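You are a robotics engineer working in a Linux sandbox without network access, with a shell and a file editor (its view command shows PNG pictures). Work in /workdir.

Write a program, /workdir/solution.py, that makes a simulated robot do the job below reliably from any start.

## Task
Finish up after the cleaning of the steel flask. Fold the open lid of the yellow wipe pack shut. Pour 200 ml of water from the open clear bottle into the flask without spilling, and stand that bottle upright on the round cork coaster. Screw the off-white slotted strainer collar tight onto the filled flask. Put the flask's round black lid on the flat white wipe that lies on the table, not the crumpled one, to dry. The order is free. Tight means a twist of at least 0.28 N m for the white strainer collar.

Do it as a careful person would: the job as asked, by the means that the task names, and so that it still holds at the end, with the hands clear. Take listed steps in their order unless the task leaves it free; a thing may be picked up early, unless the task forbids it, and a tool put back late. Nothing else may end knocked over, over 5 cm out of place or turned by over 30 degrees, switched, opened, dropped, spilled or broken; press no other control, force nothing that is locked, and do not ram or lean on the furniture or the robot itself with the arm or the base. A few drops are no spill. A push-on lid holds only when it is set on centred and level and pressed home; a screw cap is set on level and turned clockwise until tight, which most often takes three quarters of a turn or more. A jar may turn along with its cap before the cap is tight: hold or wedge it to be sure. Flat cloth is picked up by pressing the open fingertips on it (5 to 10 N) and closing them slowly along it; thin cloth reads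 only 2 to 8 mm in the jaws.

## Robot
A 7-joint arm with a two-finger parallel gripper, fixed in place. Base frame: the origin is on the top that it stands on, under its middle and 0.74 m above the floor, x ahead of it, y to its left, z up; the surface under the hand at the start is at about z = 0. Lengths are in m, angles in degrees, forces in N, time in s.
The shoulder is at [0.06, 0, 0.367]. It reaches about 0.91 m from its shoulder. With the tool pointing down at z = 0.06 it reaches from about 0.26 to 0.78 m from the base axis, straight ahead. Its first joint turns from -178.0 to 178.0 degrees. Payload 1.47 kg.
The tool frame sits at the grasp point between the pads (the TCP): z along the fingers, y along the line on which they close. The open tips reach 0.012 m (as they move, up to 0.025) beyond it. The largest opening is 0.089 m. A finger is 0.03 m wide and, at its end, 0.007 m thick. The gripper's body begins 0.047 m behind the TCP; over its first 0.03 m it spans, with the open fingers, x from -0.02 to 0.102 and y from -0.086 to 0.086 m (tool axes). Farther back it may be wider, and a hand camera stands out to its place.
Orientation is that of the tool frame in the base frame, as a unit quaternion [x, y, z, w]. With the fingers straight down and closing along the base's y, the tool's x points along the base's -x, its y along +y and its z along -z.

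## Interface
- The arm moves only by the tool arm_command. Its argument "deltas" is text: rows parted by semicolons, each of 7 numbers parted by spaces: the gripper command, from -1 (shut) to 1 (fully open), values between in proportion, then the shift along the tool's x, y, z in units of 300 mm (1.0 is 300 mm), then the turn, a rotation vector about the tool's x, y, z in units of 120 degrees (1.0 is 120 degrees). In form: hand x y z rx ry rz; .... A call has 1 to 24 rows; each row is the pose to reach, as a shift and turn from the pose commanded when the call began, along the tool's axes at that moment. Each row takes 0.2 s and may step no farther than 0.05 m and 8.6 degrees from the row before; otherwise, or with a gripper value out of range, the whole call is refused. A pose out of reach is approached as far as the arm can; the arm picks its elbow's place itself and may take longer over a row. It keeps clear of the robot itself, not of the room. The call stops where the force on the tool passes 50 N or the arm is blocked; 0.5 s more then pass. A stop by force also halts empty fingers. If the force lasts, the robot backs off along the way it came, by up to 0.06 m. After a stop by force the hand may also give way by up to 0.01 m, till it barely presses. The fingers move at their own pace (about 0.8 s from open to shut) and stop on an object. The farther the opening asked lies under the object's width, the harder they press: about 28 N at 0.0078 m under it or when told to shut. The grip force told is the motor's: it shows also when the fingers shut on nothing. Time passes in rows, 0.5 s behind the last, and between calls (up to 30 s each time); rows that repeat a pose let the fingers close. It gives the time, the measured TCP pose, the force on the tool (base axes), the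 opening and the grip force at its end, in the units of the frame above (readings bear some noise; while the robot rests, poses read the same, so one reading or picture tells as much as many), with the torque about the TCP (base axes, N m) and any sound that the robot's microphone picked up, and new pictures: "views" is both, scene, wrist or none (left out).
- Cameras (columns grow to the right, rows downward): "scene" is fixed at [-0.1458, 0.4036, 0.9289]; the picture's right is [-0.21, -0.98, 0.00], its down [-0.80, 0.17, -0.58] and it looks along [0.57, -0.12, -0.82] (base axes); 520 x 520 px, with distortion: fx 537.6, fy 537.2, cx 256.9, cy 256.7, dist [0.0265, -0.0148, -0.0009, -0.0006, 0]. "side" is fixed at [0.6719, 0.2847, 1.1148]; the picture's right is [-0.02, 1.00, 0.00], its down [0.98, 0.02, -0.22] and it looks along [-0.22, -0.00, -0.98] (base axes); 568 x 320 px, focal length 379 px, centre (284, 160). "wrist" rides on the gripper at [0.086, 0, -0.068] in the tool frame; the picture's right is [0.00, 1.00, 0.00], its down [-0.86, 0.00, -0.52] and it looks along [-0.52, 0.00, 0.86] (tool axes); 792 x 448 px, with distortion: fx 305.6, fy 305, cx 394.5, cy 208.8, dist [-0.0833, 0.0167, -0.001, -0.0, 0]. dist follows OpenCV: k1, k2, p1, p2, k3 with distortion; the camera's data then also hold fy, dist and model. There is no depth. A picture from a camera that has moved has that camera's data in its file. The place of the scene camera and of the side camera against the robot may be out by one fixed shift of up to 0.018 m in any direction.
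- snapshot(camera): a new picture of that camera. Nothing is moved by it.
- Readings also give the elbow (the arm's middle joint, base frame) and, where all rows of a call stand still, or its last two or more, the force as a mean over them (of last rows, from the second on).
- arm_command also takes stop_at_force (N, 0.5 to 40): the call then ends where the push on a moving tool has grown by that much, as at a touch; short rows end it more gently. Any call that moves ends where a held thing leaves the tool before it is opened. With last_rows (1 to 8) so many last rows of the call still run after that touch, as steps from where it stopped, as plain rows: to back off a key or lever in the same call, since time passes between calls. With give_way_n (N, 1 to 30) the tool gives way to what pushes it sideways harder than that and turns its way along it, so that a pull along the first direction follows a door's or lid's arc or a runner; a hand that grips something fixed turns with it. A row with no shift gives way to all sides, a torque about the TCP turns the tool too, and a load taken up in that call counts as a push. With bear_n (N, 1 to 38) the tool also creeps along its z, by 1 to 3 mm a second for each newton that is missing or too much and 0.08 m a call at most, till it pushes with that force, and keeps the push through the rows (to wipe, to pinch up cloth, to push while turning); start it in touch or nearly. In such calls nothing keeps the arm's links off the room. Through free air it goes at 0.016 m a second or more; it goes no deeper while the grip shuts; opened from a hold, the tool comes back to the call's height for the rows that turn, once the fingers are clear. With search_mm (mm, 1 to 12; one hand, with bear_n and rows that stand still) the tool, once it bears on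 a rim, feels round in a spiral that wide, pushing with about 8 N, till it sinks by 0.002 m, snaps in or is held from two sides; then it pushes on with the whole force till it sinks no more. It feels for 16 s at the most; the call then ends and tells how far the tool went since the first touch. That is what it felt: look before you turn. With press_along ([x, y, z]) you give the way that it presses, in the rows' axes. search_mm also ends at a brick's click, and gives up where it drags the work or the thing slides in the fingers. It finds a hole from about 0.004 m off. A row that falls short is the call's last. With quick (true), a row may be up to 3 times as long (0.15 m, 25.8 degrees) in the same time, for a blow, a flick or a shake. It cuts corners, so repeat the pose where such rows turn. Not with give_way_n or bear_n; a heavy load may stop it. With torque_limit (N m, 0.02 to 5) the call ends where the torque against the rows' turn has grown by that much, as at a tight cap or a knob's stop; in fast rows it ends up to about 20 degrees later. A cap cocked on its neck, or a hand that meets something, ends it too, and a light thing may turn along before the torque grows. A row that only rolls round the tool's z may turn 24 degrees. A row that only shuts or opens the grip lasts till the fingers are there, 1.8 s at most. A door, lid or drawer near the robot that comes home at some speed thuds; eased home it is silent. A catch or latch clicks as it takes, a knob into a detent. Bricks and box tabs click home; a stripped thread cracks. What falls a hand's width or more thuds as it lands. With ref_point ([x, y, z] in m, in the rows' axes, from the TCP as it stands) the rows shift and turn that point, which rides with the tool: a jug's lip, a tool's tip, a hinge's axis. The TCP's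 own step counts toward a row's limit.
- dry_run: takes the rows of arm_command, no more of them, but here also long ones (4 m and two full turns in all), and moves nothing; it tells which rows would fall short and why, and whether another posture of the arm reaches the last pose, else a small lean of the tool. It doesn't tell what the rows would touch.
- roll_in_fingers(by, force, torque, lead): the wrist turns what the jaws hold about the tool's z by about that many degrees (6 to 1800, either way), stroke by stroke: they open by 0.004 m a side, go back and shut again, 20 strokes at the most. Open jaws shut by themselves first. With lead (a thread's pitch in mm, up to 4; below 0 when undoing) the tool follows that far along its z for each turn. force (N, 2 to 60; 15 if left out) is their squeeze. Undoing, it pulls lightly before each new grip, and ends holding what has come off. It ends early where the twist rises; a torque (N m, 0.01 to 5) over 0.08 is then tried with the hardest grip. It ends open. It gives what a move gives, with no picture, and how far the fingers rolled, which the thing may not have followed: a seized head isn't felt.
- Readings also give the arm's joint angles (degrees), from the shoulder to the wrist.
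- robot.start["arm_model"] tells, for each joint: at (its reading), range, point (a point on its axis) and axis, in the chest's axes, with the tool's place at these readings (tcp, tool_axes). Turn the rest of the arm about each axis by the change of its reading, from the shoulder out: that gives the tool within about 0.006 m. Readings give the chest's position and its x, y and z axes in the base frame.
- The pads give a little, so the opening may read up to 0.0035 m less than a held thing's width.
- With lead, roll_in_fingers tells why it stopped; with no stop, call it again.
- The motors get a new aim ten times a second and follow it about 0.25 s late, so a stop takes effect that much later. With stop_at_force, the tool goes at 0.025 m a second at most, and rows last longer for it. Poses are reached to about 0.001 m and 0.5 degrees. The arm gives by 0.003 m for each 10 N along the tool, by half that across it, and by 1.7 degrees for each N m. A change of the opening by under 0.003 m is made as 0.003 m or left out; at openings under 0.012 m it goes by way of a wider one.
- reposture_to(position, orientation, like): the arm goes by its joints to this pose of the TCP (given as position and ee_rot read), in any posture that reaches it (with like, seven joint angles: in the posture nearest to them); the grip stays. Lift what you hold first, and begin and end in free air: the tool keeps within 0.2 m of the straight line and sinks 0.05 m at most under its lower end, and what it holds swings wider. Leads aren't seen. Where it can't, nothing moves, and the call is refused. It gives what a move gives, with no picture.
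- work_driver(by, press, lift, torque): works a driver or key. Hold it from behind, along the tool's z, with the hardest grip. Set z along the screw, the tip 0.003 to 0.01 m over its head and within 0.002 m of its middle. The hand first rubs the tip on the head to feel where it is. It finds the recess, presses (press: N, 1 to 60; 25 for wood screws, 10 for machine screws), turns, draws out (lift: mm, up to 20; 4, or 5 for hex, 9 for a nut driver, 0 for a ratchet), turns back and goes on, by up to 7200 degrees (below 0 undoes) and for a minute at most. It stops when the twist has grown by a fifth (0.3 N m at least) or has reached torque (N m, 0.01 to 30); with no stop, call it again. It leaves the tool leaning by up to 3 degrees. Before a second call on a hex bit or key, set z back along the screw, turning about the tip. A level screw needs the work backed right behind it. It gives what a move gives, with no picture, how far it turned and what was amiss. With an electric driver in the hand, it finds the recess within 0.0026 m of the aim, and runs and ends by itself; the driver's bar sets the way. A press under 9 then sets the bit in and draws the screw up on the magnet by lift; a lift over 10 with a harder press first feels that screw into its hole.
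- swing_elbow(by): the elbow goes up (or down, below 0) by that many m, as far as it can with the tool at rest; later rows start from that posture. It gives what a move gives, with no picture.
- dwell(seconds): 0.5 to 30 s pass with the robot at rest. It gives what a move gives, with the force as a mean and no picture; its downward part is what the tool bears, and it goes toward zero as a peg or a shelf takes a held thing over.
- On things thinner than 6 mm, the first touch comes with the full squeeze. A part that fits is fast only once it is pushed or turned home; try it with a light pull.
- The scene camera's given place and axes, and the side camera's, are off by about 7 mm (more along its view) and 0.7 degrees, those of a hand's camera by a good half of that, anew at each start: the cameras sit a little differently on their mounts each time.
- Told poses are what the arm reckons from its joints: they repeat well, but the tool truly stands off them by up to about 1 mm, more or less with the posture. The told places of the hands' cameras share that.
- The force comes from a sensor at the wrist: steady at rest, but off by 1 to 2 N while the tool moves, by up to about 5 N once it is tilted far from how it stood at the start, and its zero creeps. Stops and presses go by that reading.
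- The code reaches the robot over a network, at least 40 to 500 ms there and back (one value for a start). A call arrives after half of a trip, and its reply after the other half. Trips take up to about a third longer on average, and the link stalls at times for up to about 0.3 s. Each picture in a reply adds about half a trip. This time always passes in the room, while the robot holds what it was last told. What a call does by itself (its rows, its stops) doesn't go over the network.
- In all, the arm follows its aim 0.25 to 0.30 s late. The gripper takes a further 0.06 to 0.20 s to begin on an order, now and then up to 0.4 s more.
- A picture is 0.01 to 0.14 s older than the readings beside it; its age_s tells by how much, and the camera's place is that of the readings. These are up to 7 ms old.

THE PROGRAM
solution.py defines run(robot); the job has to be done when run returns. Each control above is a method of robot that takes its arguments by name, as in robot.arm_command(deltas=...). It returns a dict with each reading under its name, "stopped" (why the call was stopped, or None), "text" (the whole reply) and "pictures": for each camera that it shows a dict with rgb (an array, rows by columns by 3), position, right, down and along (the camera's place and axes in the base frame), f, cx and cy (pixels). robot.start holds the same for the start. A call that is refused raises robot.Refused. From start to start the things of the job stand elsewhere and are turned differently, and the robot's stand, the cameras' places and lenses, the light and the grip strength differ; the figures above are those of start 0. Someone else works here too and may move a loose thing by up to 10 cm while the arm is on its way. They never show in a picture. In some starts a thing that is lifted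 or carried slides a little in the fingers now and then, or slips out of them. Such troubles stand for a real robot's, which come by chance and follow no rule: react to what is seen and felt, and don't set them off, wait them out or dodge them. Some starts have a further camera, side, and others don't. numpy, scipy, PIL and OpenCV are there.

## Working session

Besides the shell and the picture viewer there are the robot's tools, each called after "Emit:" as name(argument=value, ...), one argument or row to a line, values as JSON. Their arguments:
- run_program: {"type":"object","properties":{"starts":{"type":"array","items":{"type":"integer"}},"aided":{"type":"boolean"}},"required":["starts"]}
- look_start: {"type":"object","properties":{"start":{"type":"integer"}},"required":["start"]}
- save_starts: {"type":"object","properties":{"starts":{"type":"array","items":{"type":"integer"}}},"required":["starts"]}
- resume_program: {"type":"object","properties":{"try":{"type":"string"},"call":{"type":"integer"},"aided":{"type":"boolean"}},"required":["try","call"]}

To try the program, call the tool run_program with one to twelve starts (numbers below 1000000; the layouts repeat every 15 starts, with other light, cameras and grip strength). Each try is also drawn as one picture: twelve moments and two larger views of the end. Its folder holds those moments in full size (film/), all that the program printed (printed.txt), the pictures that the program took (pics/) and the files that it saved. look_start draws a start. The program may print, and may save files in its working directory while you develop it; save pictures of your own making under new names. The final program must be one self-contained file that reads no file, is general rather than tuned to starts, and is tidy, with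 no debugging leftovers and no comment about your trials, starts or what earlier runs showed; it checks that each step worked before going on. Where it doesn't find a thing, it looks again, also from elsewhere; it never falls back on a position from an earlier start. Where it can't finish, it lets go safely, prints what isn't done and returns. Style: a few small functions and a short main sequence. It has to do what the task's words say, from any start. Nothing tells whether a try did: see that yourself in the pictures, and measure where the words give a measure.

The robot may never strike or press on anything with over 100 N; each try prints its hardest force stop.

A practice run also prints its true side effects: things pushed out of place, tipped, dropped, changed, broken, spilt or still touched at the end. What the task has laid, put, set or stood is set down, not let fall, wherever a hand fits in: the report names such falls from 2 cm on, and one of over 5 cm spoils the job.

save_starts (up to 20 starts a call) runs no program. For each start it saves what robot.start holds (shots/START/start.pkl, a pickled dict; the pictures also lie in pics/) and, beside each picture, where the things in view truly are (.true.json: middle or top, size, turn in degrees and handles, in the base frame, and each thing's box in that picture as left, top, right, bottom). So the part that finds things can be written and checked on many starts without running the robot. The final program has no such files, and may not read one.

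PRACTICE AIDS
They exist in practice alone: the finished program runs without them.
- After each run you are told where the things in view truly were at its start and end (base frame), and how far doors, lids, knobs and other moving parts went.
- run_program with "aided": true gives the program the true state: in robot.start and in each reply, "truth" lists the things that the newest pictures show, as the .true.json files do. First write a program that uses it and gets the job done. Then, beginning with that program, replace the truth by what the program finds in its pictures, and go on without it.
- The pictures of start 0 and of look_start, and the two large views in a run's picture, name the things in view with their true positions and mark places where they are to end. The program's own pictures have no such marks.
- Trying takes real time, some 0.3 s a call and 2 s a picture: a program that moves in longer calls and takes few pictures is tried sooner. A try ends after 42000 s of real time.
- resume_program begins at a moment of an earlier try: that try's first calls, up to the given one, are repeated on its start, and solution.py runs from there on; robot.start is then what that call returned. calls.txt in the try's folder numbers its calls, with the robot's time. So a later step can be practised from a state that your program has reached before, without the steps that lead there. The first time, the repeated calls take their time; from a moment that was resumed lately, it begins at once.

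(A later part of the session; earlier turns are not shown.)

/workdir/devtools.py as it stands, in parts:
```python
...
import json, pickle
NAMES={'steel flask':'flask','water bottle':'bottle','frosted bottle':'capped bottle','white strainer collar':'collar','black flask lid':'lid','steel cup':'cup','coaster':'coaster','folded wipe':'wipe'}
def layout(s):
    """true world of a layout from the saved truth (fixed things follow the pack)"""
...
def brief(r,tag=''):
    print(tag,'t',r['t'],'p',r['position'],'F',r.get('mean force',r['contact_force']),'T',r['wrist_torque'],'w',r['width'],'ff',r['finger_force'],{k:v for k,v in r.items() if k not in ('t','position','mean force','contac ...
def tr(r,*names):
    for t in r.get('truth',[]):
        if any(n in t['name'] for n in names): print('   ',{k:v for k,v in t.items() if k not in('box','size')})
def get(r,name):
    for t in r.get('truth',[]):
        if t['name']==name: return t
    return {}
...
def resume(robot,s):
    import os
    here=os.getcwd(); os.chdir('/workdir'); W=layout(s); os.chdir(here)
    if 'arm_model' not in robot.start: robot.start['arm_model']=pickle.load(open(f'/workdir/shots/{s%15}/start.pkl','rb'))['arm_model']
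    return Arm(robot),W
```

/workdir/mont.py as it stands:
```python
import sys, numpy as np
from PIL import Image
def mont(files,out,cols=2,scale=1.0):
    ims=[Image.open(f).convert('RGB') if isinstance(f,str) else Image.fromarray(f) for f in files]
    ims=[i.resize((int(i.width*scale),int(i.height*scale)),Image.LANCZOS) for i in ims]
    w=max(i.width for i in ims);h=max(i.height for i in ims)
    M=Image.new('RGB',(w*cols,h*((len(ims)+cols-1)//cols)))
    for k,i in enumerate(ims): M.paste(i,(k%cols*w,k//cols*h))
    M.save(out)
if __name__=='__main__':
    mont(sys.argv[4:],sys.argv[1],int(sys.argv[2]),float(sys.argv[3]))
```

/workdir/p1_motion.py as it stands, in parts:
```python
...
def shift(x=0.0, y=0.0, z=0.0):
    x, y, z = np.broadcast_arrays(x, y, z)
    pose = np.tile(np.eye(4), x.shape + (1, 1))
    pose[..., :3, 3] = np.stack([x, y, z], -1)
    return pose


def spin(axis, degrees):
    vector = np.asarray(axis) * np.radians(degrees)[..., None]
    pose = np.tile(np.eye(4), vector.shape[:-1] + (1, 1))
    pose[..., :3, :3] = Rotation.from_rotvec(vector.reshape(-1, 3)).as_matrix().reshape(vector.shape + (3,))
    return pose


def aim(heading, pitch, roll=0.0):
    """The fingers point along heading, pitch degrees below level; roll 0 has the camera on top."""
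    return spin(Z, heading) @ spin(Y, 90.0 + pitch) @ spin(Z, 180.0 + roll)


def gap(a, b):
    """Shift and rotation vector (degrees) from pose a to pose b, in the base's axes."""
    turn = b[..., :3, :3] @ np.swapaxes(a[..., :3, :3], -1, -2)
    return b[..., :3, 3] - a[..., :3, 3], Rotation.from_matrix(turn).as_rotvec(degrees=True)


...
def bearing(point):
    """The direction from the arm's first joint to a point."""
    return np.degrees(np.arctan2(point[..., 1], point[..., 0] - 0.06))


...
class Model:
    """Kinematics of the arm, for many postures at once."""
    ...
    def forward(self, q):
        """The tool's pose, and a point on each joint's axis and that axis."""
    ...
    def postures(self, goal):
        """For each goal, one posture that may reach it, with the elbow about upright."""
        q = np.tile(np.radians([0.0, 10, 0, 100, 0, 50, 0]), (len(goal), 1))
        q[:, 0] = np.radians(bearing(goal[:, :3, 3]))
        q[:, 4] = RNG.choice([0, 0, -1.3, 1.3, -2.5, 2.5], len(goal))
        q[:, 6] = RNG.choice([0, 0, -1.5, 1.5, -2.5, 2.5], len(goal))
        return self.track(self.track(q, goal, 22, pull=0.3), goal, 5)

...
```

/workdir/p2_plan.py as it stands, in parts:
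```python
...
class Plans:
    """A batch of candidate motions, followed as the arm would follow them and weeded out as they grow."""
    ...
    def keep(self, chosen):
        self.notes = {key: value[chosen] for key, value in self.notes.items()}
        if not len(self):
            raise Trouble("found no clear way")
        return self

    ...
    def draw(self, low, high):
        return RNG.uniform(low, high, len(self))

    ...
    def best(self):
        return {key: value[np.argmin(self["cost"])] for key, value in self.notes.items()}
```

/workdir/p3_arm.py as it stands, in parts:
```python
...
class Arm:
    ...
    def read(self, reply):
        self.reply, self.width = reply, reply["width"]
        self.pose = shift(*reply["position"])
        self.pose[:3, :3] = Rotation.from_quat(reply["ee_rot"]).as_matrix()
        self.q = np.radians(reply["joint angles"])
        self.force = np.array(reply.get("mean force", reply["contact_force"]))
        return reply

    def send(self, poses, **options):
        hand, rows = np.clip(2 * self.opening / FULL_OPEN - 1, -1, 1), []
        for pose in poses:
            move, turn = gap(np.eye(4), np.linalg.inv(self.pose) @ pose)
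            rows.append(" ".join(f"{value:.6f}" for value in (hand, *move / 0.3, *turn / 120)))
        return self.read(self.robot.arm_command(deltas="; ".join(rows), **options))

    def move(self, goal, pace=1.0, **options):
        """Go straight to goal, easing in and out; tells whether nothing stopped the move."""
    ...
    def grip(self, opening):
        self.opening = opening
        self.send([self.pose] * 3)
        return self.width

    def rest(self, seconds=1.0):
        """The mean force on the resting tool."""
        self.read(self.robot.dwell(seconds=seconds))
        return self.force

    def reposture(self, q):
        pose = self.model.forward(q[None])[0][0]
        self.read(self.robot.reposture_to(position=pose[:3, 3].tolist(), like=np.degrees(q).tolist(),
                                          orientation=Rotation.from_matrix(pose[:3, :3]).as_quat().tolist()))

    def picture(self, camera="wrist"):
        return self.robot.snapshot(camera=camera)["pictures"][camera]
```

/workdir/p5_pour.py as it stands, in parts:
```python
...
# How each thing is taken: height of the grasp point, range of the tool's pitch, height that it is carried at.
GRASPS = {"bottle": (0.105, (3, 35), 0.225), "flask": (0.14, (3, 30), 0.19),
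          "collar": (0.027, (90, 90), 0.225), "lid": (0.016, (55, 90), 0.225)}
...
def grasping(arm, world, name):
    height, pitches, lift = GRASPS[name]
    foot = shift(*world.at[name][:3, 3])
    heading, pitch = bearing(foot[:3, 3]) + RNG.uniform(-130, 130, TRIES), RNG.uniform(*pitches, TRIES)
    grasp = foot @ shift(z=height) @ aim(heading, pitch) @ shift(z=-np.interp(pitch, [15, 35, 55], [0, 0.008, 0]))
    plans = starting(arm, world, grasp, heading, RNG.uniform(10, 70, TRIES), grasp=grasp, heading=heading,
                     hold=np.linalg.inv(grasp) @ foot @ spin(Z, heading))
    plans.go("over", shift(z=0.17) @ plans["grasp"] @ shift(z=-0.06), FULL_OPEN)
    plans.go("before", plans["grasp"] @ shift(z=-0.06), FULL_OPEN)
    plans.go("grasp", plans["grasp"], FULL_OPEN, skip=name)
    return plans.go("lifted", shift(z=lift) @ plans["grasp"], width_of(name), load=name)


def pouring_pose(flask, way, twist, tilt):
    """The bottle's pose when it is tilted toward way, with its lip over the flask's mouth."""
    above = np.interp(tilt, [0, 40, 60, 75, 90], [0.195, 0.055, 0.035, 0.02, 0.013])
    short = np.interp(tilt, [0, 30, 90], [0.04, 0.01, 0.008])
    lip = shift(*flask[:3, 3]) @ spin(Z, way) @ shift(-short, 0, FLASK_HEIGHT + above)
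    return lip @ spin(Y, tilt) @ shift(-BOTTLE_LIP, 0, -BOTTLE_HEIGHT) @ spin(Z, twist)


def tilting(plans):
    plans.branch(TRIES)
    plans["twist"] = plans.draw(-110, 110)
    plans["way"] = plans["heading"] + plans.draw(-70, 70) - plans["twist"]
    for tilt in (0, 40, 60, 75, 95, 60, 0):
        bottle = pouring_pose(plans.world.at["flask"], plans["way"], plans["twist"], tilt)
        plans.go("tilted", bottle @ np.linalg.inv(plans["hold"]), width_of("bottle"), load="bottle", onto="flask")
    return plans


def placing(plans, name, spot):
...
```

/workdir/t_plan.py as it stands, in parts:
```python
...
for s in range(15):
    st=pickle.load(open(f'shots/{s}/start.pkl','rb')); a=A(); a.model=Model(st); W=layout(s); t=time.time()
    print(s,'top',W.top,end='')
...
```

```bash
cd /workdir && cat > /tmp/dbg.py <<'E'
import sys; sys.path.insert(0,'/workdir')
from devtools import *
import p2_plan, p5_pour
from p5_pour import *
og=Plans.go
def go(self,label,*a,**k):
    print(label,len(self),end=' | '); return og(self,label,*a,**k)
Plans.go=go
class A: pass
for s in (1,2,6,8):
    st=pickle.load(open(f'shots/{s}/start.pkl','rb')); a=A(); a.model=Model(st); W=layout(s)
    print(s,{k:v[:2,3].round(2).tolist() for k,v in W.at.items()})
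    try:
        P=grasping(a,W,'bottle'); tilting(P); print(np.percentile(np.degrees(np.arcsin(-P['grasp'][:,2,2])),[0,10,50,90]).round(),np.percentile(P['twist'],[0,10,50,90,100]).round()); placing(P,'bottle',W.at['coaster'][:3,3]+(0,0,.006))
    except Trouble as e: print(e)
    # direct reachability of the stand pose
    c=W.at['coaster'][:3,3]
    for pitch in (0,5,10,20,30):
        h=np.repeat(np.arange(-60,61,10.),10); g=shift(*c)@shift(z=.111)@aim(bearing(c)+h,pitch+0*h)
        q=a.model.postures(g); ok=np.linalg.norm(gap(a.model.forward(q)[0],g)[0],axis=1)<.001
        print('  pitch',pitch,sorted(set(h[ok].astype(int).tolist())))
E
python3 /tmp/dbg.py
```

```text
1 {'pack': [0.65, 0.08], 'collar': [0.61, 0.33], 'cup': [0.77, 0.31], 'capped bottle': [0.54, 0.46], 'flask': [0.5, 0.29], 'bottle': [0.35, 0.31], 'lid': [0.46, 0.18], 'coaster': [0.66, 0.47], 'wipe': [0.32, 0.2]}
over 816 | before 585 | grasp 286 | lifted 281 | tilted 1200 | tilted 905 | tilted 373 | tilted 361 | tilted 344 | tilted 262 | tilted 253 | [ 3.  8. 18. 33.] [-54. -42.   6.  38.  51.]
via 1200 | above 1013 | down 461 | away 2 | up 1 | found no clear way
  pitch 0 [-60, -50, -40, -30, -20, -10, 0, 10, 20, 30, 40, 50, 60]
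  pitch 5 [-60, -50, -40, -30, -20, -10, 0, 10, 20, 30, 40, 50, 60]
  pitch 10 [-60, -50, -40, -30, -20, -10, 0, 10, 20, 30, 40, 50, 60]
  pitch 20 [-60, -50, -40, -30, -20, -10, 0, 10, 20, 30, 40, 50, 60]
  pitch 30 [-60, -50, -40, -30, -20, -10, 0, 10, 20, 30, 40, 50, 60]
2 {'pack': [0.52, -0.4], 'collar': [0.67, -0.2], 'cup': [0.77, -0.32], 'capped bottle': [0.7, -0.05], 'flask': [0.6, -0.14], 'bottle': [0.54, -0.08], 'lid': [0.46, -0.21], 'coaster': [0.94, -0.05], 'wipe': [0.36, -0.08]}
over 831 | before 559 | grasp 340 | lifted 262 | tilted 1200 | tilted 885 | tilted 349 | tilted 332 | tilted 302 | tilted 212 | tilted 204 | [ 3.  5. 20. 33.] [-50. -37.   7.  39.  51.]
via 1200 | above 923 | down 68 | found no clear way
  pitch 0 [-30, -20, -10, 0, 10, 20, 30]
  pitch 5 [-30, -20, -10, 0, 10, 20, 30]
  pitch 10 [-30, -20, -10, 0, 10, 20, 30]
  pitch 20 [-30, -20, -10, 0, 10, 20, 30]
  pitch 30 [-20, -10, 0, 10, 20]
6 {'pack': [0.65, 0.08], 'collar': [0.61, 0.33], 'cup': [0.77, 0.31], 'capped bottle': [0.54, 0.46], 'flask': [0.51, 0.29], 'bottle': [0.43, 0.43], 'lid': [0.49, 0.18], 'coaster': [0.74, 0.48], 'wipe': [0.32, 0.2]}
over 763 | before 544 | grasp 299 | lifted 287 | tilted 1200 | tilted 1006 | tilted 423 | tilted 395 | tilted 365 | tilted 270 | tilted 257 | [ 3.  5. 19. 33.] [-54. -43.  -3.  37.  53.]
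via 1200 | above 969 | down 326 | found no clear way
  pitch 0 [-50, -40, -30, -20, -10, 0, 10, 20, 30, 40, 50]
  pitch 5 [-50, -40, -30, -20, -10, 0, 10, 20, 30, 40, 50]
  pitch 10 [-50, -40, -30, -20, -10, 0, 10, 20, 30, 40, 50]
  pitch 20 [-50, -40, -30, -20, -10, 0, 10, 20, 30, 40, 50]
  pitch 30 [-40, -30, -20, -10, 0, 10, 20, 30, 40]
8 {'pack': [0.65, 0.08], 'collar': [0.61, 0.33], 'cup': [0.77, 0.31], 'capped bottle': [0.54, 0.46], 'flask': [0.66, 0.41], 'bottle': [0.44, 0.32], 'lid': [0.51, 0.16], 'coaster': [0.81, 0.43], 'wipe': [0.32, 0.2]}
over 810 | before 635 | grasp 524 | lifted 519 | tilted 1200 | tilted 471 | tilted 123 | tilted 61 | tilted 29 | tilted 20 | tilted 20 | [ 7.  8. 15. 27.] [-48. -45. -34.  42.  46.]
via 1200 | above 893 | down 308 | away 9 | found no clear way
  pitch 0 [-40, -30, -20, -10, 0, 10, 20, 30, 40]
  pitch 5 [-40, -30, -20, -10, 0, 10, 20, 30, 40]
  pitch 10 [-40, -30, -20, -10, 0, 10, 20, 30, 40]
  pitch 20 [-40, -30, -20, -10, 0, 10, 20, 30, 40]
  pitch 30 [-30, -20, -10, 0, 10, 20, 30]
```

```bash
cd /workdir
cat > solution.py <<'E'
import sys,os; sys.path.insert(0,'/workdir')
from devtools import *
from p5_pour import *
np.set_printoptions(suppress=True,precision=3)
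def run(robot):
    a,W=resume(robot,3)
    P=grasping(a,W,'bottle'); tilting(P); placing(P,'bottle',W.at['coaster'][:3,3]+(0,0,.006)); p=P.best()
    print('twist',p['twist'],'pitch',np.degrees(np.arcsin(-p['grasp'][2,2])))
    a.reposture(p['first_q']); a.go(p['over'],p['before']); a.picture(); a.go(p['grasp'],pace=.5)
    print('empty',a.rest(2),a.rest(2)); print('w',a.grip(0),a.rest(1)); a.go(shift(z=.02)@p['grasp'],pace=.5); print('held',a.rest(2),a.rest(2)); a.picture()
    a.go(p['lifted'])
    pose=lambda t: pouring_pose(W.at['flask'],p['way'],p['twist'],t)@np.linalg.inv(p['hold'])
    def show(t):
        r=a.reply; print(t,'t',r['t'],a.force,r['wrist_torque'],r.get('heard') or '',r['width'])
    for t in (0,20,30,40,30,0,30):
        a.go(pose(t)); a.rest(2); show(t)
    a.send([a.pose],views='both'); tr(a.reply,'water bottle','steel flask')
    for t in range(44,84,3):
        a.go(pose(t),pace=.3); show(t); 
        if t%2==0: a.picture(); a.picture('scene')
        a.rest(1.5); show(t); a.rest(1.5); show(t)
    a.send([a.pose],views='both'); tr(a.reply,'water bottle','steel flask')
    for t in (80,74,68,62,56,50,44,30,0):
        a.go(pose(t)); a.rest(2); show(t)
    a.go(p['via'],p['above'],shift(z=.02)@p['down']); print('held',a.rest(2))
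    a.move(shift(z=-.01)@p['down'],.3,stop_at_force=3); brief(a.reply); print(a.pose[2,3]-p['down'][2,3]); a.grip(FULL_OPEN); print('empty',a.rest(2)); a.go(p['away'],p['up'])
E
```

```text
(no output)
```

Emit:
run_program(
  starts=[3],
  aided=true,
)

```text
start 3: the program ran to its end; ended at 203 s after 113 calls; force stops 0; side effects: none; picture: runs/015_start3/film.png
truly, at the start (base frame, m): wipe pack lid middle [0.571, 0.49, 0.075], turned to 115.0 degrees (shut 0.0, open 150.0); water bottle middle [0.62, 0.131, 0.09], turned 135.0 degrees; steel flask middle [0.602, 0.243, 0.107], turned -31.0 degrees; coaster middle [0.217, 0.469, 0.003], turned -40.0 degrees; black flask lid middle [0.692, 0.319, 0.013], turned 15.0 degrees; folded wipe middle [0.769, 0.155, 0.001], its own corners [[0.769, 0.065, 0.0], [0.677, 0.202, 0.0], [0.734, 0.228, 0.0], [0.77, 0.072, 0.001]], 63% lying open; blue bottle cap middle [0.428, 0.123, 0.159], turned 135.0 degrees
truly, at the end (base frame, m): wipe pack lid middle [0.571, 0.49, 0.075], turned to 115.0 degrees (shut 0.0, open 150.0); water bottle middle [0.215, 0.47, 0.096], turned -179.0 degrees; steel flask middle [0.602, 0.243, 0.107], turned -31.0 degrees; coaster middle [0.217, 0.469, 0.003], turned -40.0 degrees; black flask lid middle [0.692, 0.319, 0.013], turned 15.0 degrees; folded wipe middle [0.769, 0.155, 0.001], its own corners [[0.769, 0.065, 0.0], [0.677, 0.202, 0.0], [0.734, 0.228, 0.0], [0.77, 0.072, 0.001]], 63% lying open; steel cup middle [0.363, 0.394, 0.026], turned 135.0 degrees; blue bottle cap middle [0.428, 0.123, 0.159], turned 135.0 degrees; white strainer collar middle [0.467, 0.269, 0.019], turned 135.0 degrees; frosted bottle middle [0.428, 0.123, 0.082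], turned 135.0 degrees
truly, parts that move: wipe pack lid turns from 0 (shut) to 150 (open) degrees: 115 at the start, 115 to 115 on the way, 115 at the end; flat remote power key slides from 0 (shut) to 1 (open) mm: -0 at the start, -0 to -0 on the way, -0 at the end; flat remote number three key slides from 0 (shut) to 1 (open) mm: -0 at the start, -0 to -0 on the way, -0 at the end; flat remote number six key slides from 0 (shut) to 1 (open) mm: -0 at the start, -0 to -0 on the way, -0 at the end; flat remote number nine key slides from 0 (shut) to 1 (open) mm: -0 at the start, -0 to -0 on the way, -0 at the end; flat remote brighter key slides from 0 (shut) to 1 (open) mm: -0 at the start, -0 to -0 on the way, -0 at the end; flat remote channel up key slides from 0 (shut) to 1 (open) mm: -0 at the start, -0 to -0 on the way, -0 at the end; flat remote mute key slides from 0 (shut) to 1 (open) mm: -0 at the start, -0 to -0 on the way, -0 at the end
1]  0.0637
62 t 106.3 [-0.06  0.11 -3.35] [0.11, 0.02, 0.01]  0.0637
65 t 107.8 [-0.2  0.3 -3.4] [0.1, 0.01, 0.01]  0.0637
65 t 109.9 [-0.22  0.14 -3.4 ] [0.11, 0.01, 0.01]  0.0637
65 t 112.0 [-0.18  0.1  -3.39] [0.1, -0.02, 0.02]  0.0637
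68 t 113.4 [-0.1  0.4 -3.3] [0.09, 0.01, 0.02]  0.0637
68 t 115.8 [-0.11  0.28 -3.23] [0.09, 0.02, 0.02]  0.0637
68 t 118.0 [-0.09  0.3  -3.27] [0.08, 0.01, 0.02]  0.0637
71 t 119.3 [ 0.1  0.3 -3.5] [0.09, 0.04, 0.01]  0.0637
71 t 121.4 [ 0.05  0.24 -3.42] [0.1, 0.04, 0.01]  0.0637
71 t 123.5 [ 0.06  0.22 -3.47] [0.1, 0.04, 0.01]  0.0637
74 t 124.9 [-0.1  0.2 -3.5] [0.09, 0.0, 0.02]  0.0637
74 t 127.4 [-0.17  0.27 -3.44] [0.1, 0.01, 0.01]  0.0637
74 t 129.5 [-0.17  0.26 -3.4 ] [0.09, -0.01, 0.02]  0.0637
77 t 130.9 [-0.2  0.2 -3.5] [0.09, 0.0, 0.02]  0.0637
77 t 133.0 [-0.2   0.13 -3.51] [0.11, 0.01, 0.01]  0.0637
77 t 135.1 [-0.17  0.15 -3.46] [0.12, 0.01, 0.01]  0.0637
80 t 136.6 [-0.1  0.  -3.4] [0.11, 0.0, 0.02]  0.0637
80 t 139.0 [-0.09  0.02 -3.3 ] [0.11, 0.01, 0.01]  0.0637
80 t 141.2 [-0.12  0.05 -3.25] [0.11, -0.01, 0.02]  0.0637
83 t 142.4 [-0.2  0.  -3.2] [0.11, -0.01, 0.02]  0.0637
83 t 144.5 [-0.23  0.05 -3.1 ] [0.1, -0.01, 0.02]  0.0637
83 t 146.6 [-0.22  0.06 -2.99] [0.09, 0.0, 0.01]  0.0637
    {'name': 'water bottle', 'centre': [0.618, 0.144, 0.232], 'yaw': 177.0, 'tilt': 82, 'foot_top_z': [0.174, 0.291]}
    {'name': 'steel flask', 'centre': [0.602, 0.243, 0.107], 'yaw': -31.0, 'tilt': 0, 'foot_top_z': [0.0, 0.213]}
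80 t 151.2 [-0.1   0.39 -2.8 ] [0.05, 0.01, 0.02]  0.0637
74 t 155.0 [-0.28  0.3  -2.74] [0.08, -0.01, 0.02]  0.0637
68 t 158.8 [-0.03  0.14 -2.82] [0.1, 0.02, 0.01]  0.0637
62 t 162.6 [-0.21  0.15 -2.88] [0.1, 0.0, 0.01]  0.0637
56 t 166.5 [-0.22  0.21 -2.63] [0.1, -0.01, 0.01]  0.0637
50 t 170.3 [-0.06  0.12 -2.63] [0.09, 0.01, 0.0]  0.0637
44 t 174.1 [-0.04  0.11 -2.79] [0.07, 0.01, 0.01]  0.0637
30 t 178.2 [-0.11  0.   -2.65] [0.02, -0.01, 0.0]  0.0637
0 t 183.0 [-0.16 -0.05 -2.66] [-0.07, -0.02, 0.0]  0.0637
held [-0.35 -0.17 -2.42]
 t 194.7 p [0.2221, 0.4666, 0.1156] F [-0.2, -0.1, -2.5] T [-0.05, -0.06, 0.04] w 0.0637 ff 26.1 {'stopped': "stopped in row 4: the force on the tool changed by as much as was asked; the commanded pose now lies on the row's line, as far along as the tool got", 'stopped in row 4': "the force on the tool changed by as much as was asked; the commanded pose now lies on the row's line, as far along as the tool got"}
0.0013734248188870951
empty [-0.21 -0.18  0.32]
```

```bash
cd /workdir && head -34 runs/015_start3/printed.txt | cut -c1-200; ls runs/015_start3/pics | tr '\n' ' '
```

```text
twist 7.416157721538099 pitch 30.768149404512116
empty [-0.21 -0.43 -0.03] [-0.22 -0.46 -0.01]
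w 0.0637 [-0.12 -0.58  2.83]
held [-0.31 -0.47 -3.23] [-0.37 -0.44 -3.22]
0 t 36.8 [-0.39 -0.39 -3.2 ] [-0.04, -0.04, -0.05]  0.0637
20 t 41.2 [-0.05 -0.18 -3.2 ] [0.03, 0.0, 0.0]  0.0637
30 t 45.2 [-0.35 -0.38 -3.17] [0.11, -0.03, -0.02]  0.0637
40 t 49.4 [-0.51 -0.03 -3.11] [0.08, -0.05, -0.01]  0.0637
30 t 53.5 [-0.07 -0.39 -3.37] [0.1, -0.01, -0.02]  0.0637
0 t 58.4 [-0.31 -0.1  -3.4 ] [-0.04, -0.02, -0.03]  0.0637
30 t 63.2 [-0.19 -0.16 -3.34] [0.07, -0.01, -0.01]  0.0637
    {'name': 'water bottle', 'centre': [0.613, 0.176, 0.232], 'yaw': 135.0, 'tilt': 29, 'foot_top_z': [0.131, 0.333]}
    {'name': 'steel flask', 'centre': [0.602, 0.243, 0.107], 'yaw': -31.0, 'tilt': 0, 'foot_top_z': [0.0, 0.213]}
44 t 67.2 [-0.4  0.  -3.3] [0.09, -0.03, -0.01]  0.0637
44 t 69.6 [-0.42  0.11 -3.28] [0.07, -0.04, -0.01]  0.0637
44 t 71.8 [-0.43  0.13 -3.27] [0.07, -0.05, -0.01]  0.0637
47 t 73.1 [-0.3  0.  -3.4] [0.1, -0.03, 0.0]  0.0637
47 t 75.2 [-0.29  0.08 -3.41] [0.09, -0.02, 0.0]  0.0637
47 t 77.3 [-0.29  0.06 -3.44] [0.1, -0.02, 0.0]  0.0637
50 t 78.8 [-0.2  0.  -3.5] [0.12, -0.01, 0.0]  0.0637
50 t 81.2 [-0.15 -0.07 -3.47] [0.12, 0.0, 0.01]  0.0637
50 t 83.3 [-0.17 -0.04 -3.4 ] [0.13, -0.01, 0.0]  0.0637
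53 t 84.7 [-0.3  0.1 -3.2] [0.1, -0.04, 0.0]  0.0637
53 t 86.8 [-0.33  0.1  -3.22] [0.09, -0.05, 0.0]  0.0637
53 t 89.0 [-0.33  0.13 -3.24] [0.09, -0.04, 0.0]  0.0637
56 t 90.4 [-0.4  0.5 -3.2] [0.06, -0.03, 0.0]  0.0637
56 t 92.8 [-0.27  0.07 -3.41] [0.1, -0.02, 0.01]  0.0637
56 t 95.0 [-0.21  0.06 -3.37] [0.12, -0.01, 0.01]  0.0637
59 t 96.2 [-0.3  0.  -3.3] [0.12, -0.02, 0.01]  0.0637
59 t 98.3 [-0.28  0.03 -3.34] [0.13, -0.01, 0.0]  0.0637
59 t 100.4 [-0.28  0.02 -3.33] [0.13, -0.02, 0.0]  0.0637
62 t 101.8 [-0.1  0.1 -3.1] [0.12, 0.0, 0.01]  0.0637
62 t 104.2 [-0.06  0.04 -3.33] [0.12, 0.01, 0.01]  0.0637
62 t 106.3 [-0.06  0.11 -3.35] [0.11, 0.02, 0.01]  0.0637
000_scene.json 000_scene.png 000_side.json 000_side.png 000_wrist.json 000_wrist.png 005_wrist.json 005_wrist.png 017_wrist.json 017_wrist.png 038_scene.json 038_scene.png 038_wrist.json 038_wrist.png 040_wrist.json 040_wrist.png 041_scene.json 041_scene.png 050_wrist.json 050_wrist.png 051_scene.json 051_scene.png 060_wrist.json 060_wrist.png 061_scene.json 061_scene.png 070_wrist.json 070_wrist.png 071_scene.json 071_scene.png 079_wrist.json 079_wrist.png 081_scene.json 081_scene.png 089_wrist.json 089_wrist.png 090_scene.json 090_scene.png 098_wrist.json 098_wrist.png 099_scene.json 099_scene.png 106_scene.json 106_scene.png 106_wrist.json 106_wrist.png 
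```

```bash
cd /workdir && P=runs/015_start3/pics; python3 mont.py v/m.png 2 1 $P/005_wrist.png $P/017_wrist.png $P/038_wrist.png $P/079_wrist.png $P/106_wrist.png $P/106_scene.png
```

```text
(no output)
```

View /workdir/v/m.png

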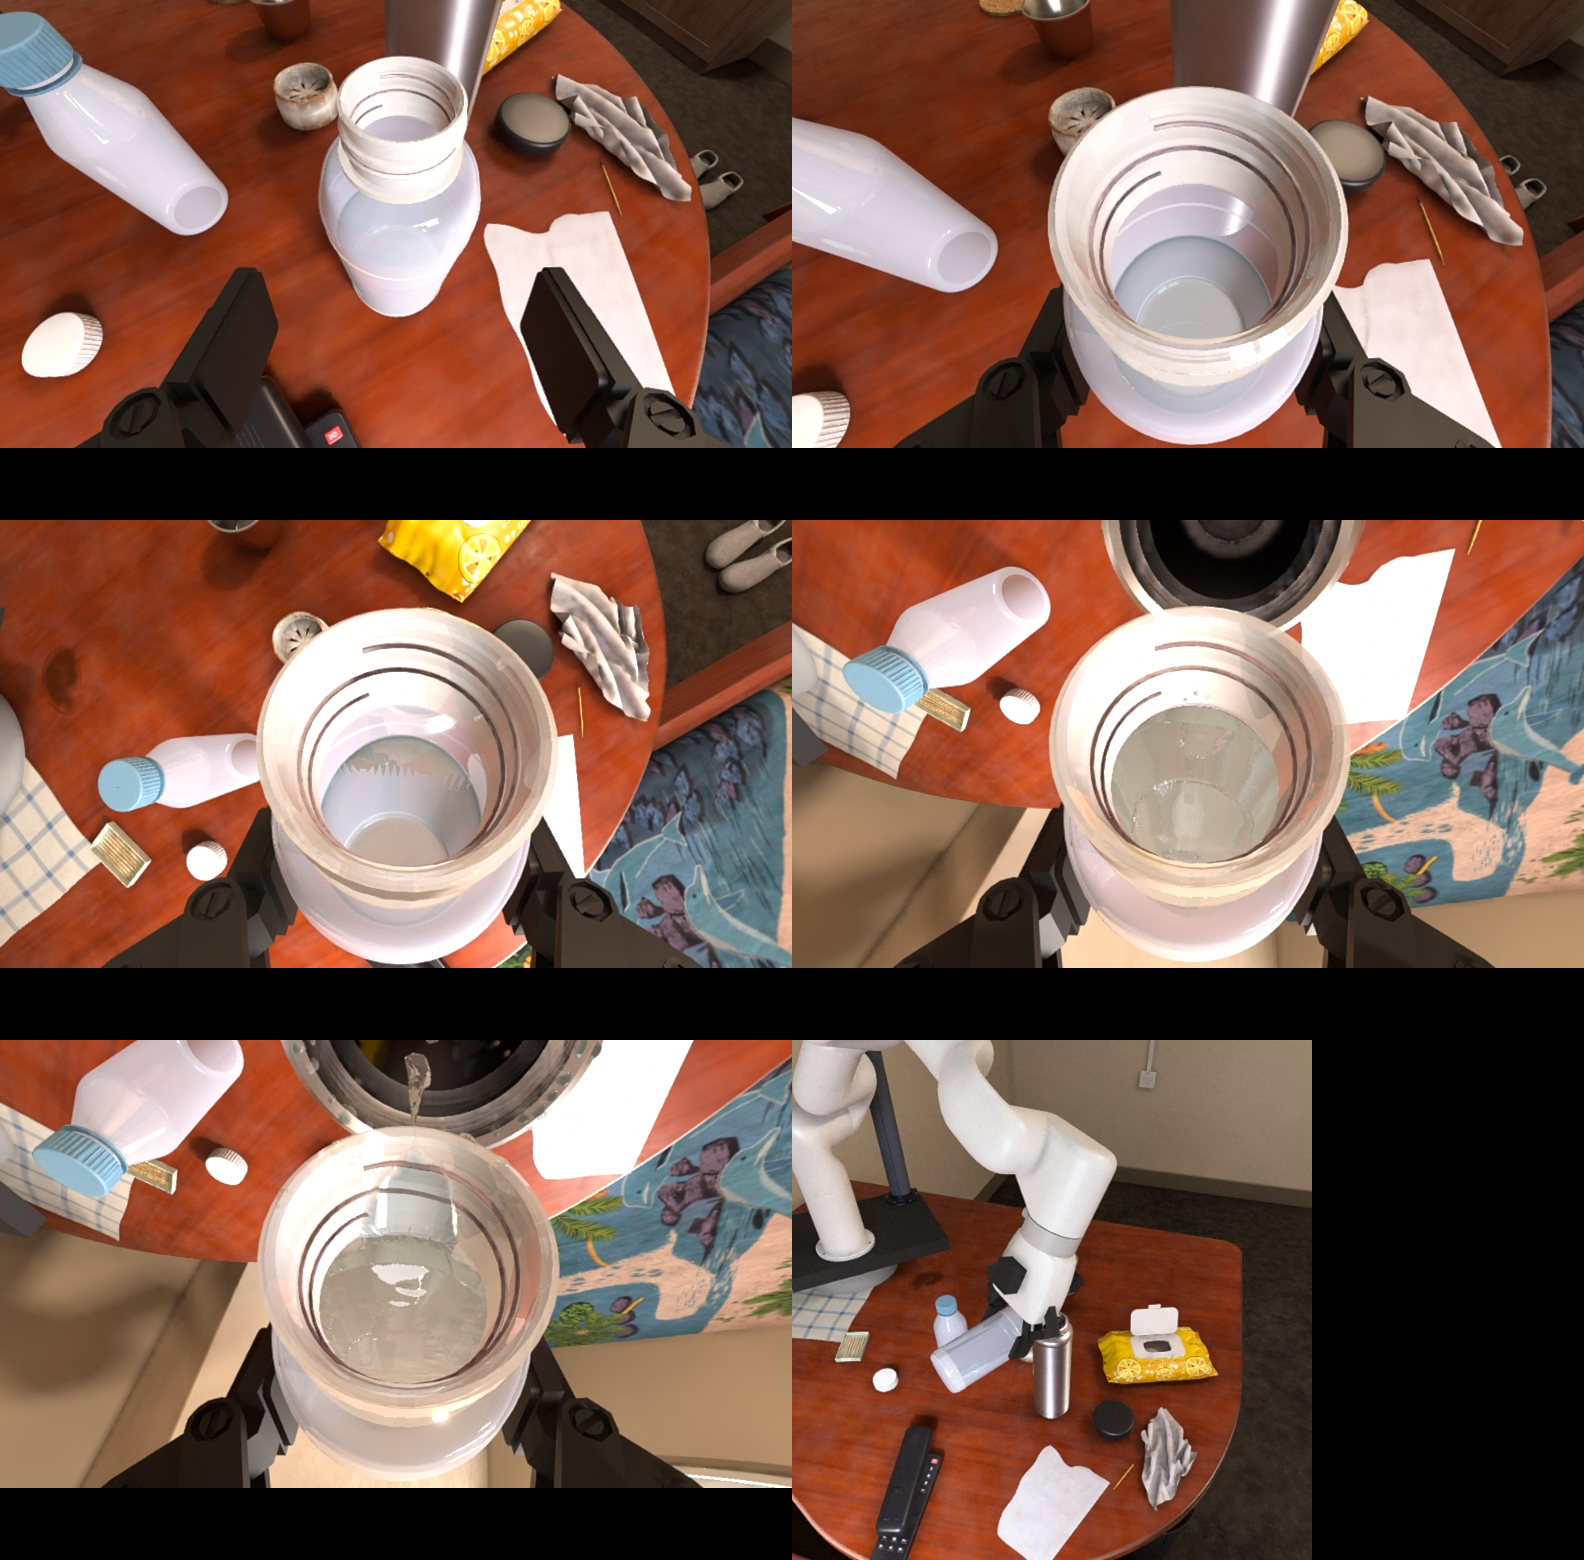

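```bash
cd /workdir
sed -n 10,24p runs/015_start3/calls.txt | tr '\n' ';'
cat > solution.py <<'E'
import sys,os; sys.path.insert(0,'/workdir')
from devtools import *
from p5_pour import *
import pickle
def run(robot):
    a,W=resume(robot,3); a.opening=0; g=a.pose.copy(); L=[]
    def log(tag): L.append((tag,a.reply['t'],*a.force))
    for k in range(40): a.rest(2); log(0)
    for k in range(40): a.send([shift(z=.003*(-1)**k)@a.pose]); a.rest(1); log(1)
    for k in range(40): a.send([shift(z=.015)@a.pose,a.pose]); a.rest(1); log(2)
    for k in range(40): a.send([a.pose@spin(Y,5),a.pose]); a.rest(1); log(3)
    for k in range(40): a.rest(2); log(0)
    pickle.dump(L,open('noise.pkl','wb'))
E
```

```text
10 25.0 s arm_command;11 27.6 s dwell;12 30.2 s dwell;13 30.3 s snapshot;14 32.7 s arm_command;15 34.2 s arm_command;16 36.8 s dwell;17 38.6 s arm_command;18 41.2 s dwell;19 42.6 s arm_command;20 45.2 s dwell;21 46.6 s arm_command;22 49.4 s dwell;23 50.9 s arm_command;24 53.5 s dwell;
```

Emit:
resume_program(
  try="015_start3",
  call=16,
)

```text
start 3: the program ran to its end; ended at 559 s after 320 calls; force stops 0; side effects: water bottle is still touched; picture: runs/016_start3/film.png
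truly, at the start (base frame, m): wipe pack lid middle [0.571, 0.49, 0.075], turned to 115.0 degrees (shut 0.0, open 150.0); water bottle middle [0.62, 0.131, 0.09], turned 135.0 degrees; steel flask middle [0.602, 0.243, 0.107], turned -31.0 degrees; coaster middle [0.217, 0.469, 0.003], turned -40.0 degrees; black flask lid middle [0.692, 0.319, 0.013], turned 15.0 degrees; folded wipe middle [0.769, 0.155, 0.001], its own corners [[0.769, 0.065, 0.0], [0.677, 0.202, 0.0], [0.734, 0.228, 0.0], [0.77, 0.072, 0.001]], 63% lying open; blue bottle cap middle [0.428, 0.123, 0.159], turned 135.0 degrees
truly, at the end (base frame, m): wipe pack lid middle [0.571, 0.49, 0.075], turned to 115.0 degrees (shut 0.0, open 150.0); water bottle middle [0.61, 0.188, 0.317], turned 132.0 degrees; steel flask middle [0.602, 0.243, 0.107], turned -31.0 degrees; coaster middle [0.217, 0.469, 0.003], turned -40.0 degrees; black flask lid middle [0.692, 0.319, 0.013], turned 15.0 degrees; folded wipe middle [0.769, 0.155, 0.001], its own corners [[0.769, 0.065, 0.0], [0.677, 0.202, 0.0], [0.734, 0.228, 0.0], [0.77, 0.072, 0.001]], 63% lying open; blue bottle cap middle [0.428, 0.123, 0.159], turned 135.0 degrees; frosted bottle middle [0.428, 0.123, 0.082], turned 135.0 degrees; flat remote power key middle [0.622, 0.017, 0.014], slid to -0.0 (shut 0.0, open 0.001); white strainer collar middle [0.467, 0.269, 0.019], turned 135.0 degrees; flat remote number three key middle [0.633, 0.009, 0.014], slid to -0.0 (shut 0.0, open 0.001); flat remote number six key middle [0.642, 0.002, 0.014], slid to -0.0 (shut 0.0, open 0.001); flat remote number nine key middle [0.652, -0.006, 0.014], slid to -0.0 (shut 0.0, open 0.001); rounded remote control middle [0.631, -0.03, 0.025], turned 150.0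 degrees; flat remote brighter key middle [0.661, -0.013, 0.014], slid to -0.0 (shut 0.0, open 0.001); battery cover middle [0.672, -0.054, 0.033], turned 150.0 degrees
truly, parts that move: wipe pack lid turns from 0 (shut) to 150 (open) degrees: 115 at the start, 115 to 115 on the way, 115 at the end; flat remote power key slides from 0 (shut) to 1 (open) mm: -0 at the start, -0 to -0 on the way, -0 at the end; flat remote number three key slides from 0 (shut) to 1 (open) mm: -0 at the start, -0 to -0 on the way, -0 at the end; flat remote number six key slides from 0 (shut) to 1 (open) mm: -0 at the start, -0 to -0 on the way, -0 at the end; flat remote number nine key slides from 0 (shut) to 1 (open) mm: -0 at the start, -0 to -0 on the way, -0 at the end; flat remote brighter key slides from 0 (shut) to 1 (open) mm: -0 at the start, -0 to -0 on the way, -0 at the end; flat remote channel up key slides from 0 (shut) to 1 (open) mm: -0 at the start, -0 to -0 on the way, -0 at the end; flat remote mute key slides from 0 (shut) to 1 (open) mm: -0 at the start, -0 to -0 on the way, -0 at the end
```

```bash
cd /workdir && python3 -c "import matplotlib; print(matplotlib.__version__)"; cat > plot.py <<'E'
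import numpy as np, cv2
def plot(series,out=None,size=(1400,500),lines=False):
    """series: list of (x,y); returns image"""
    W,H=size; im=np.full((H,W,3),255,np.uint8); xs=np.concatenate([s[0] for s in series]); ys=np.concatenate([s[1] for s in series])
    x0,x1,y0,y1=xs.min(),xs.max(),ys.min(),ys.max()
    fx=lambda x:int(60+(x-x0)/(x1-x0+1e-12)*(W-70)); fy=lambda y:int(H-25-(y-y0)/(y1-y0+1e-12)*(H-35))
    def ticks(a,b):
        st=10**np.floor(np.log10((b-a)/5+1e-12)); st*=[m for m in (1,2,5,10) if (b-a)/(st*m)<=12][0]; return np.arange(np.ceil(a/st)*st,b,st)
    for t in ticks(x0,x1): cv2.line(im,(fx(t),0),(fx(t),H-20),(220,)*3); cv2.putText(im,'%.4g'%t,(fx(t)-10,H-5),0,.4,(0,0,0))
    for t in ticks(y0,y1): cv2.line(im,(55,fy(t)),(W,fy(t)),(220,)*3); cv2.putText(im,'%.4g'%t,(2,fy(t)+4),0,.4,(0,0,0))
    C=[(200,0,0),(0,0,220),(0,150,0),(0,140,220),(180,0,180),(150,150,0),(0,0,0),(120,120,120)]
    for k,(x,y) in enumerate(series):
        P=np.array([(fx(a),fy(b)) for a,b in zip(x,y)],np.int32)
        if lines: cv2.polylines(im,[P],False,C[k%8],1,cv2.LINE_AA)
        else:
            for p in P: cv2.circle(im,tuple(map(int,p)),2,C[k%8],-1)
    if out: cv2.imwrite(out,im)
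    return im
E
python3 - <<'E'
import pickle,numpy as np
from plot import plot
L=np.array(pickle.load(open('/workdir/runs/016_start3/noise.pkl','rb')))
plot([(L[L[:,0]==k,1],L[L[:,0]==k,4]) for k in range(4)],'/workdir/v/m.png')
for k in range(1,4): z=L[L[:,0]==k,4]; print(k,z.mean(),z.std(),np.diff(z).std()/2**.5)
E
```

```text
1 -3.0829999999999997 0.17615618070337472 0.12003149926270659
2 -2.864 0.11827510304370908 0.08131318662754909
3 -2.58725 0.1792203601714939 0.08679401961479918Traceback (most recent call last):
  File "<string>", line 1, in <module>
    import matplotlib; print(matplotlib.__version__)
    ^^^^^^^^^^^^^^^^^
ModuleNotFoundError: No module named 'matplotlib'
```

View /workdir/v/m.png

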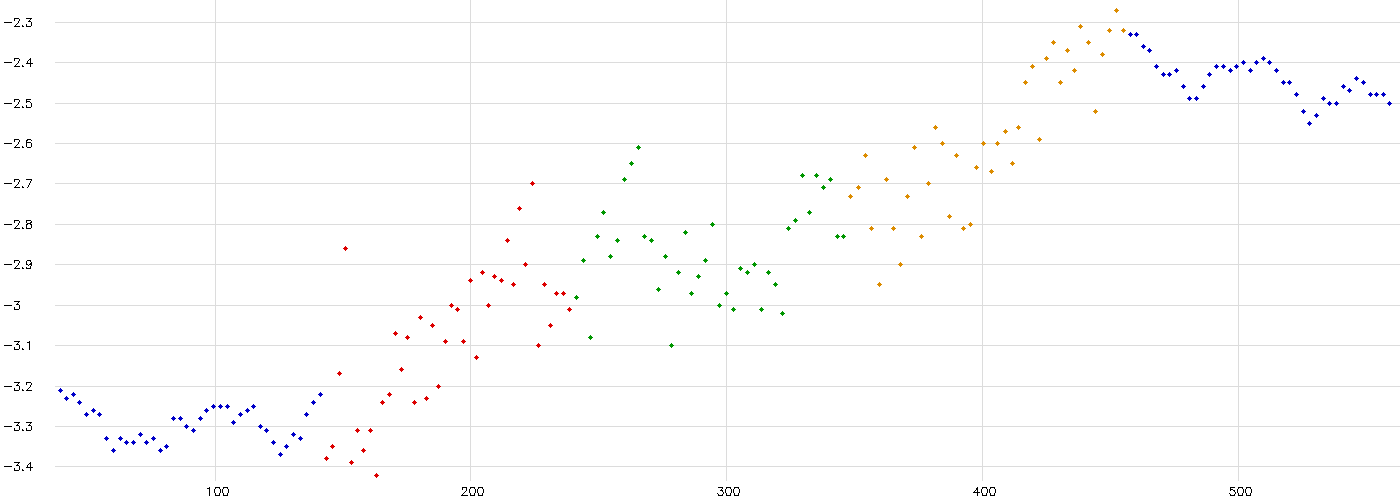

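```bash
cd /workdir
python3 - <<'E'
s=open('/workdir/p5_pour.py').read()
s=s.replace('"bottle": (0.105, (3, 35), 0.225)','"bottle": (0.105, (30, 40), 0.225)')
s=s.replace('np.interp(pitch, [15, 35, 55], [0, 0.008, 0])','np.interp(pitch, [15, 30, 45, 55], [0, 0.006, 0.006, 0])')
s=s.replace('''    plans["twist"] = plans.draw(-110, 110)
    plans["way"] = plans["heading"] + plans.draw(-70, 70) - plans["twist"]
    for tilt in (0, 40, 60, 75, 95, 60, 0):''','''    plans["twist"] = plans.draw(-100, 100)
    plans["way"] = plans["heading"] + plans.draw(-120, 120) - plans["twist"]
    for tilt in (0, 55, 75, 97, 55, 0):''')
s=s.replace('''np.interp(tilt, [0, 40, 60, 75, 90], [0.195, 0.055, 0.035, 0.02, 0.013])''','''np.interp(tilt, [0, 55, 75, 90], [0.195, 0.05, 0.02, 0.013])''')
s=s.replace('''np.interp(tilt, [0, 30, 90], [0.04, 0.01, 0.008])''','''np.interp(tilt, [0, 55, 70], [0.06, 0.018, 0.008])''')
open('/workdir/p5_pour.py','w').write(s)
E
cat > t_plan.py <<'E'
from devtools import *
from p5_pour import *
import time,sys
class A: pass
for s in range(15):
    st=pickle.load(open(f'shots/{s}/start.pkl','rb')); a=A(); a.model=Model(st); W=layout(s); t=time.time()
    print(s,'top',W.top,'r %.2f'%np.hypot(*(W.at['flask'][:2,3]-(.06,0))),end='')
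    try:
        P=grasping(a,W,'bottle'); print(' g',len(P),end=''); tilting(P); print(' t',len(P),np.percentile(P['twist'],[0,50,100]).round(),end=''); p=P.best()
        print(' cost %.2f'%p['cost'],'head %.0f twist %.0f'%(p['heading']-bearing(W.at['bottle'][:3,3]),p['twist']),'pitch %.0f'%np.degrees(np.arcsin(-p['grasp'][2,2])),end='')
        placing(P.keep([np.argmin(P['cost'])]),'bottle',W.at['coaster'][:3,3]+(0,0,.006)); print(' p',len(P))
    except Trouble as e: print(' FAIL',e)
E
python3 t_plan.py
```

```text
0 top 0.0 r 0.50 g 211 t 209 [-84.  21.  80.] cost 1.39 head 87 twist 22 pitch 31 p 194
1 top 0.27 r 0.53 g 410 t 294 [-88.  -1.  84.] cost 1.45 head -74 twist 18 pitch 31 FAIL found no clear way
2 top 0.27 r 0.56 g 335 t 293 [-87.   1.  87.] cost 1.65 head -62 twist 2 pitch 31 FAIL found no clear way
3 top 0.0 r 0.59 g 305 t 176 [-58.   0.  89.] cost 1.43 head 83 twist 0 pitch 31 p 135
4 top 0.0 r 0.48 g 215 t 202 [-74.  18.  88.] cost 1.50 head 107 twist 37 pitch 31 p 190
5 top 0.0 r 0.58 g 202 t 197 [-80.   3.  85.] cost 1.34 head 109 twist 22 pitch 30 p 165
6 top 0.27 r 0.54 g 324 t 323 [-86. -14.  86.] cost 1.37 head -68 twist 4 pitch 31 FAIL found no clear way
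7 top 0.27 r 0.59 g 363 t 277 [-81.   2.  85.] cost 1.73 head -54 twist 2 pitch 30 FAIL found no clear way
8 top 0.27 r 0.73 g 633 t 77 [-87. -62.  83.] cost 1.56 head 69 twist -39 pitch 30 FAIL found no clear way
9 top 0.27 r 0.54 g 324 t 254 [-88. -12.  87.] cost 1.69 head -71 twist 10 pitch 32 p 2
10 top 0.27 r 0.56 g 529 t 302 [-88.  -0.  86.] cost 1.38 head -83 twist 1 pitch 30 p 22
11 top 0.0 r 0.52 g 240 t 209 [-79.  19.  84.] cost 1.56 head 111 twist 15 pitch 33 p 207
12 top 0.0 r 0.47 g 232 t 287 [-83.  25.  86.] cost 1.34 head 100 twist 38 pitch 30 p 186
13 top 0.0 r 0.54 g 17 t 262 [-88.  -8.  79.] cost 3.77 head -82 twist -12 pitch 31 FAIL found no clear way
14 top 0.0 r 0.56 g 235 t 183 [-77.  -4.  88.] cost 1.23 head 85 twist 21 pitch 30 p 182
```

```bash
cd /workdir && cat > liq.py <<'E'
import numpy as np
PZ=[0.002,0.13,0.145,0.157,0.179]; PR=[0.0325,0.0325,0.028,0.016,0.016]
def vol_below(tilt,head=0,PZ=PZ,PR=PR):
    z=np.linspace(PZ[0],PZ[-1],400); r=np.interp(z,PZ,PR); t=np.radians(tilt)
    # water where x >= lip - (H-z)/tan(t) - head/sin t
    d=np.clip((PR[-1]-(PZ[-1]-z)/np.tan(t)-head/np.sin(t))/r,-1,1)
    return (r*r*(np.arccos(d)-d*np.sqrt(1-d*d))).sum()*(z[1]-z[0])*1e6
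if __name__=='__main__':
    for t in range(50,102,4): print(t,round(vol_below(t)),round(vol_below(t,.002)))
E
python3 liq.py | tr '\n' ';'
cat > solution.py <<'E'
import sys,os; sys.path.insert(0,'/workdir')
from devtools import *
from p5_pour import *
import liq
np.set_printoptions(suppress=True,precision=2)
def which(robot):
    for s in range(15):
        if np.allclose(pickle.load(open(f'/workdir/shots/{s}/start.pkl','rb'))['position'],robot.start['position'],atol=.002): return s
def run(robot):
    s=which(robot); a,W=resume(robot,s); L=[]
    P=grasping(a,W,'bottle'); tilting(P); p=P.best()
    def snap(tag):
        a.send([a.pose],views='wrist'); L.append(dict(tag=tag,cam=a.reply['pictures']['wrist'],pose=a.pose,truth=a.reply['truth'],t=a.reply['t']))
    a.reposture(p['first_q']); a.go(p['over'],p['before']); snap('before'); a.go(p['grasp'],pace=.5)
    f0=a.rest(1); a.grip(0); snap('grasp'); a.go(shift(z=.02)@p['grasp'],pace=.5); w=(f0-a.rest(1))[2]; print(s,'weight %.2f'%w,'twist %.0f'%p['twist'],a.width)
    a.go(p['lifted'])
    pose=lambda t: pouring_pose(W.at['flask'],p['way'],p['twist'],t)@np.linalg.inv(p['hold'])
    a.go(pose(0)); a.rest(2); snap('up 0'); L.append(dict(tag='plan',p=p))
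    T=np.arange(50,100); t0=np.interp(-(w-.25)*102,[-liq.vol_below(t) for t in T],T); last=t0-6
    for t in np.round(t0+np.array([2,6,10,14])):
        a.go(pose(55),pose(max(56,last-2)))
        for k in np.arange(last-1,t+.1): a.send([pose(k)]*2)
        F=[a.rest(2)[2] for k in range(3)]; snap(f'flow {t}'); F+=[a.rest(3)[2] for k in range(6)]; snap(f'end {t}'); print(t,np.array(F),get(a.reply,'water bottle').get('tilt')); last=t
        a.go(pose(t-10),pose(55),pose(0)); a.rest(2); snap(f'up {t}')
    pickle.dump(L,open('log.pkl','wb'))
E
```

```text
50 480 485;54 472 478;58 461 468;62 446 455;66 427 437;70 399 412;74 358 375;78 297 317;82 228 248;86 159 178;90 95 112;94 41 55;98 13 20;
```

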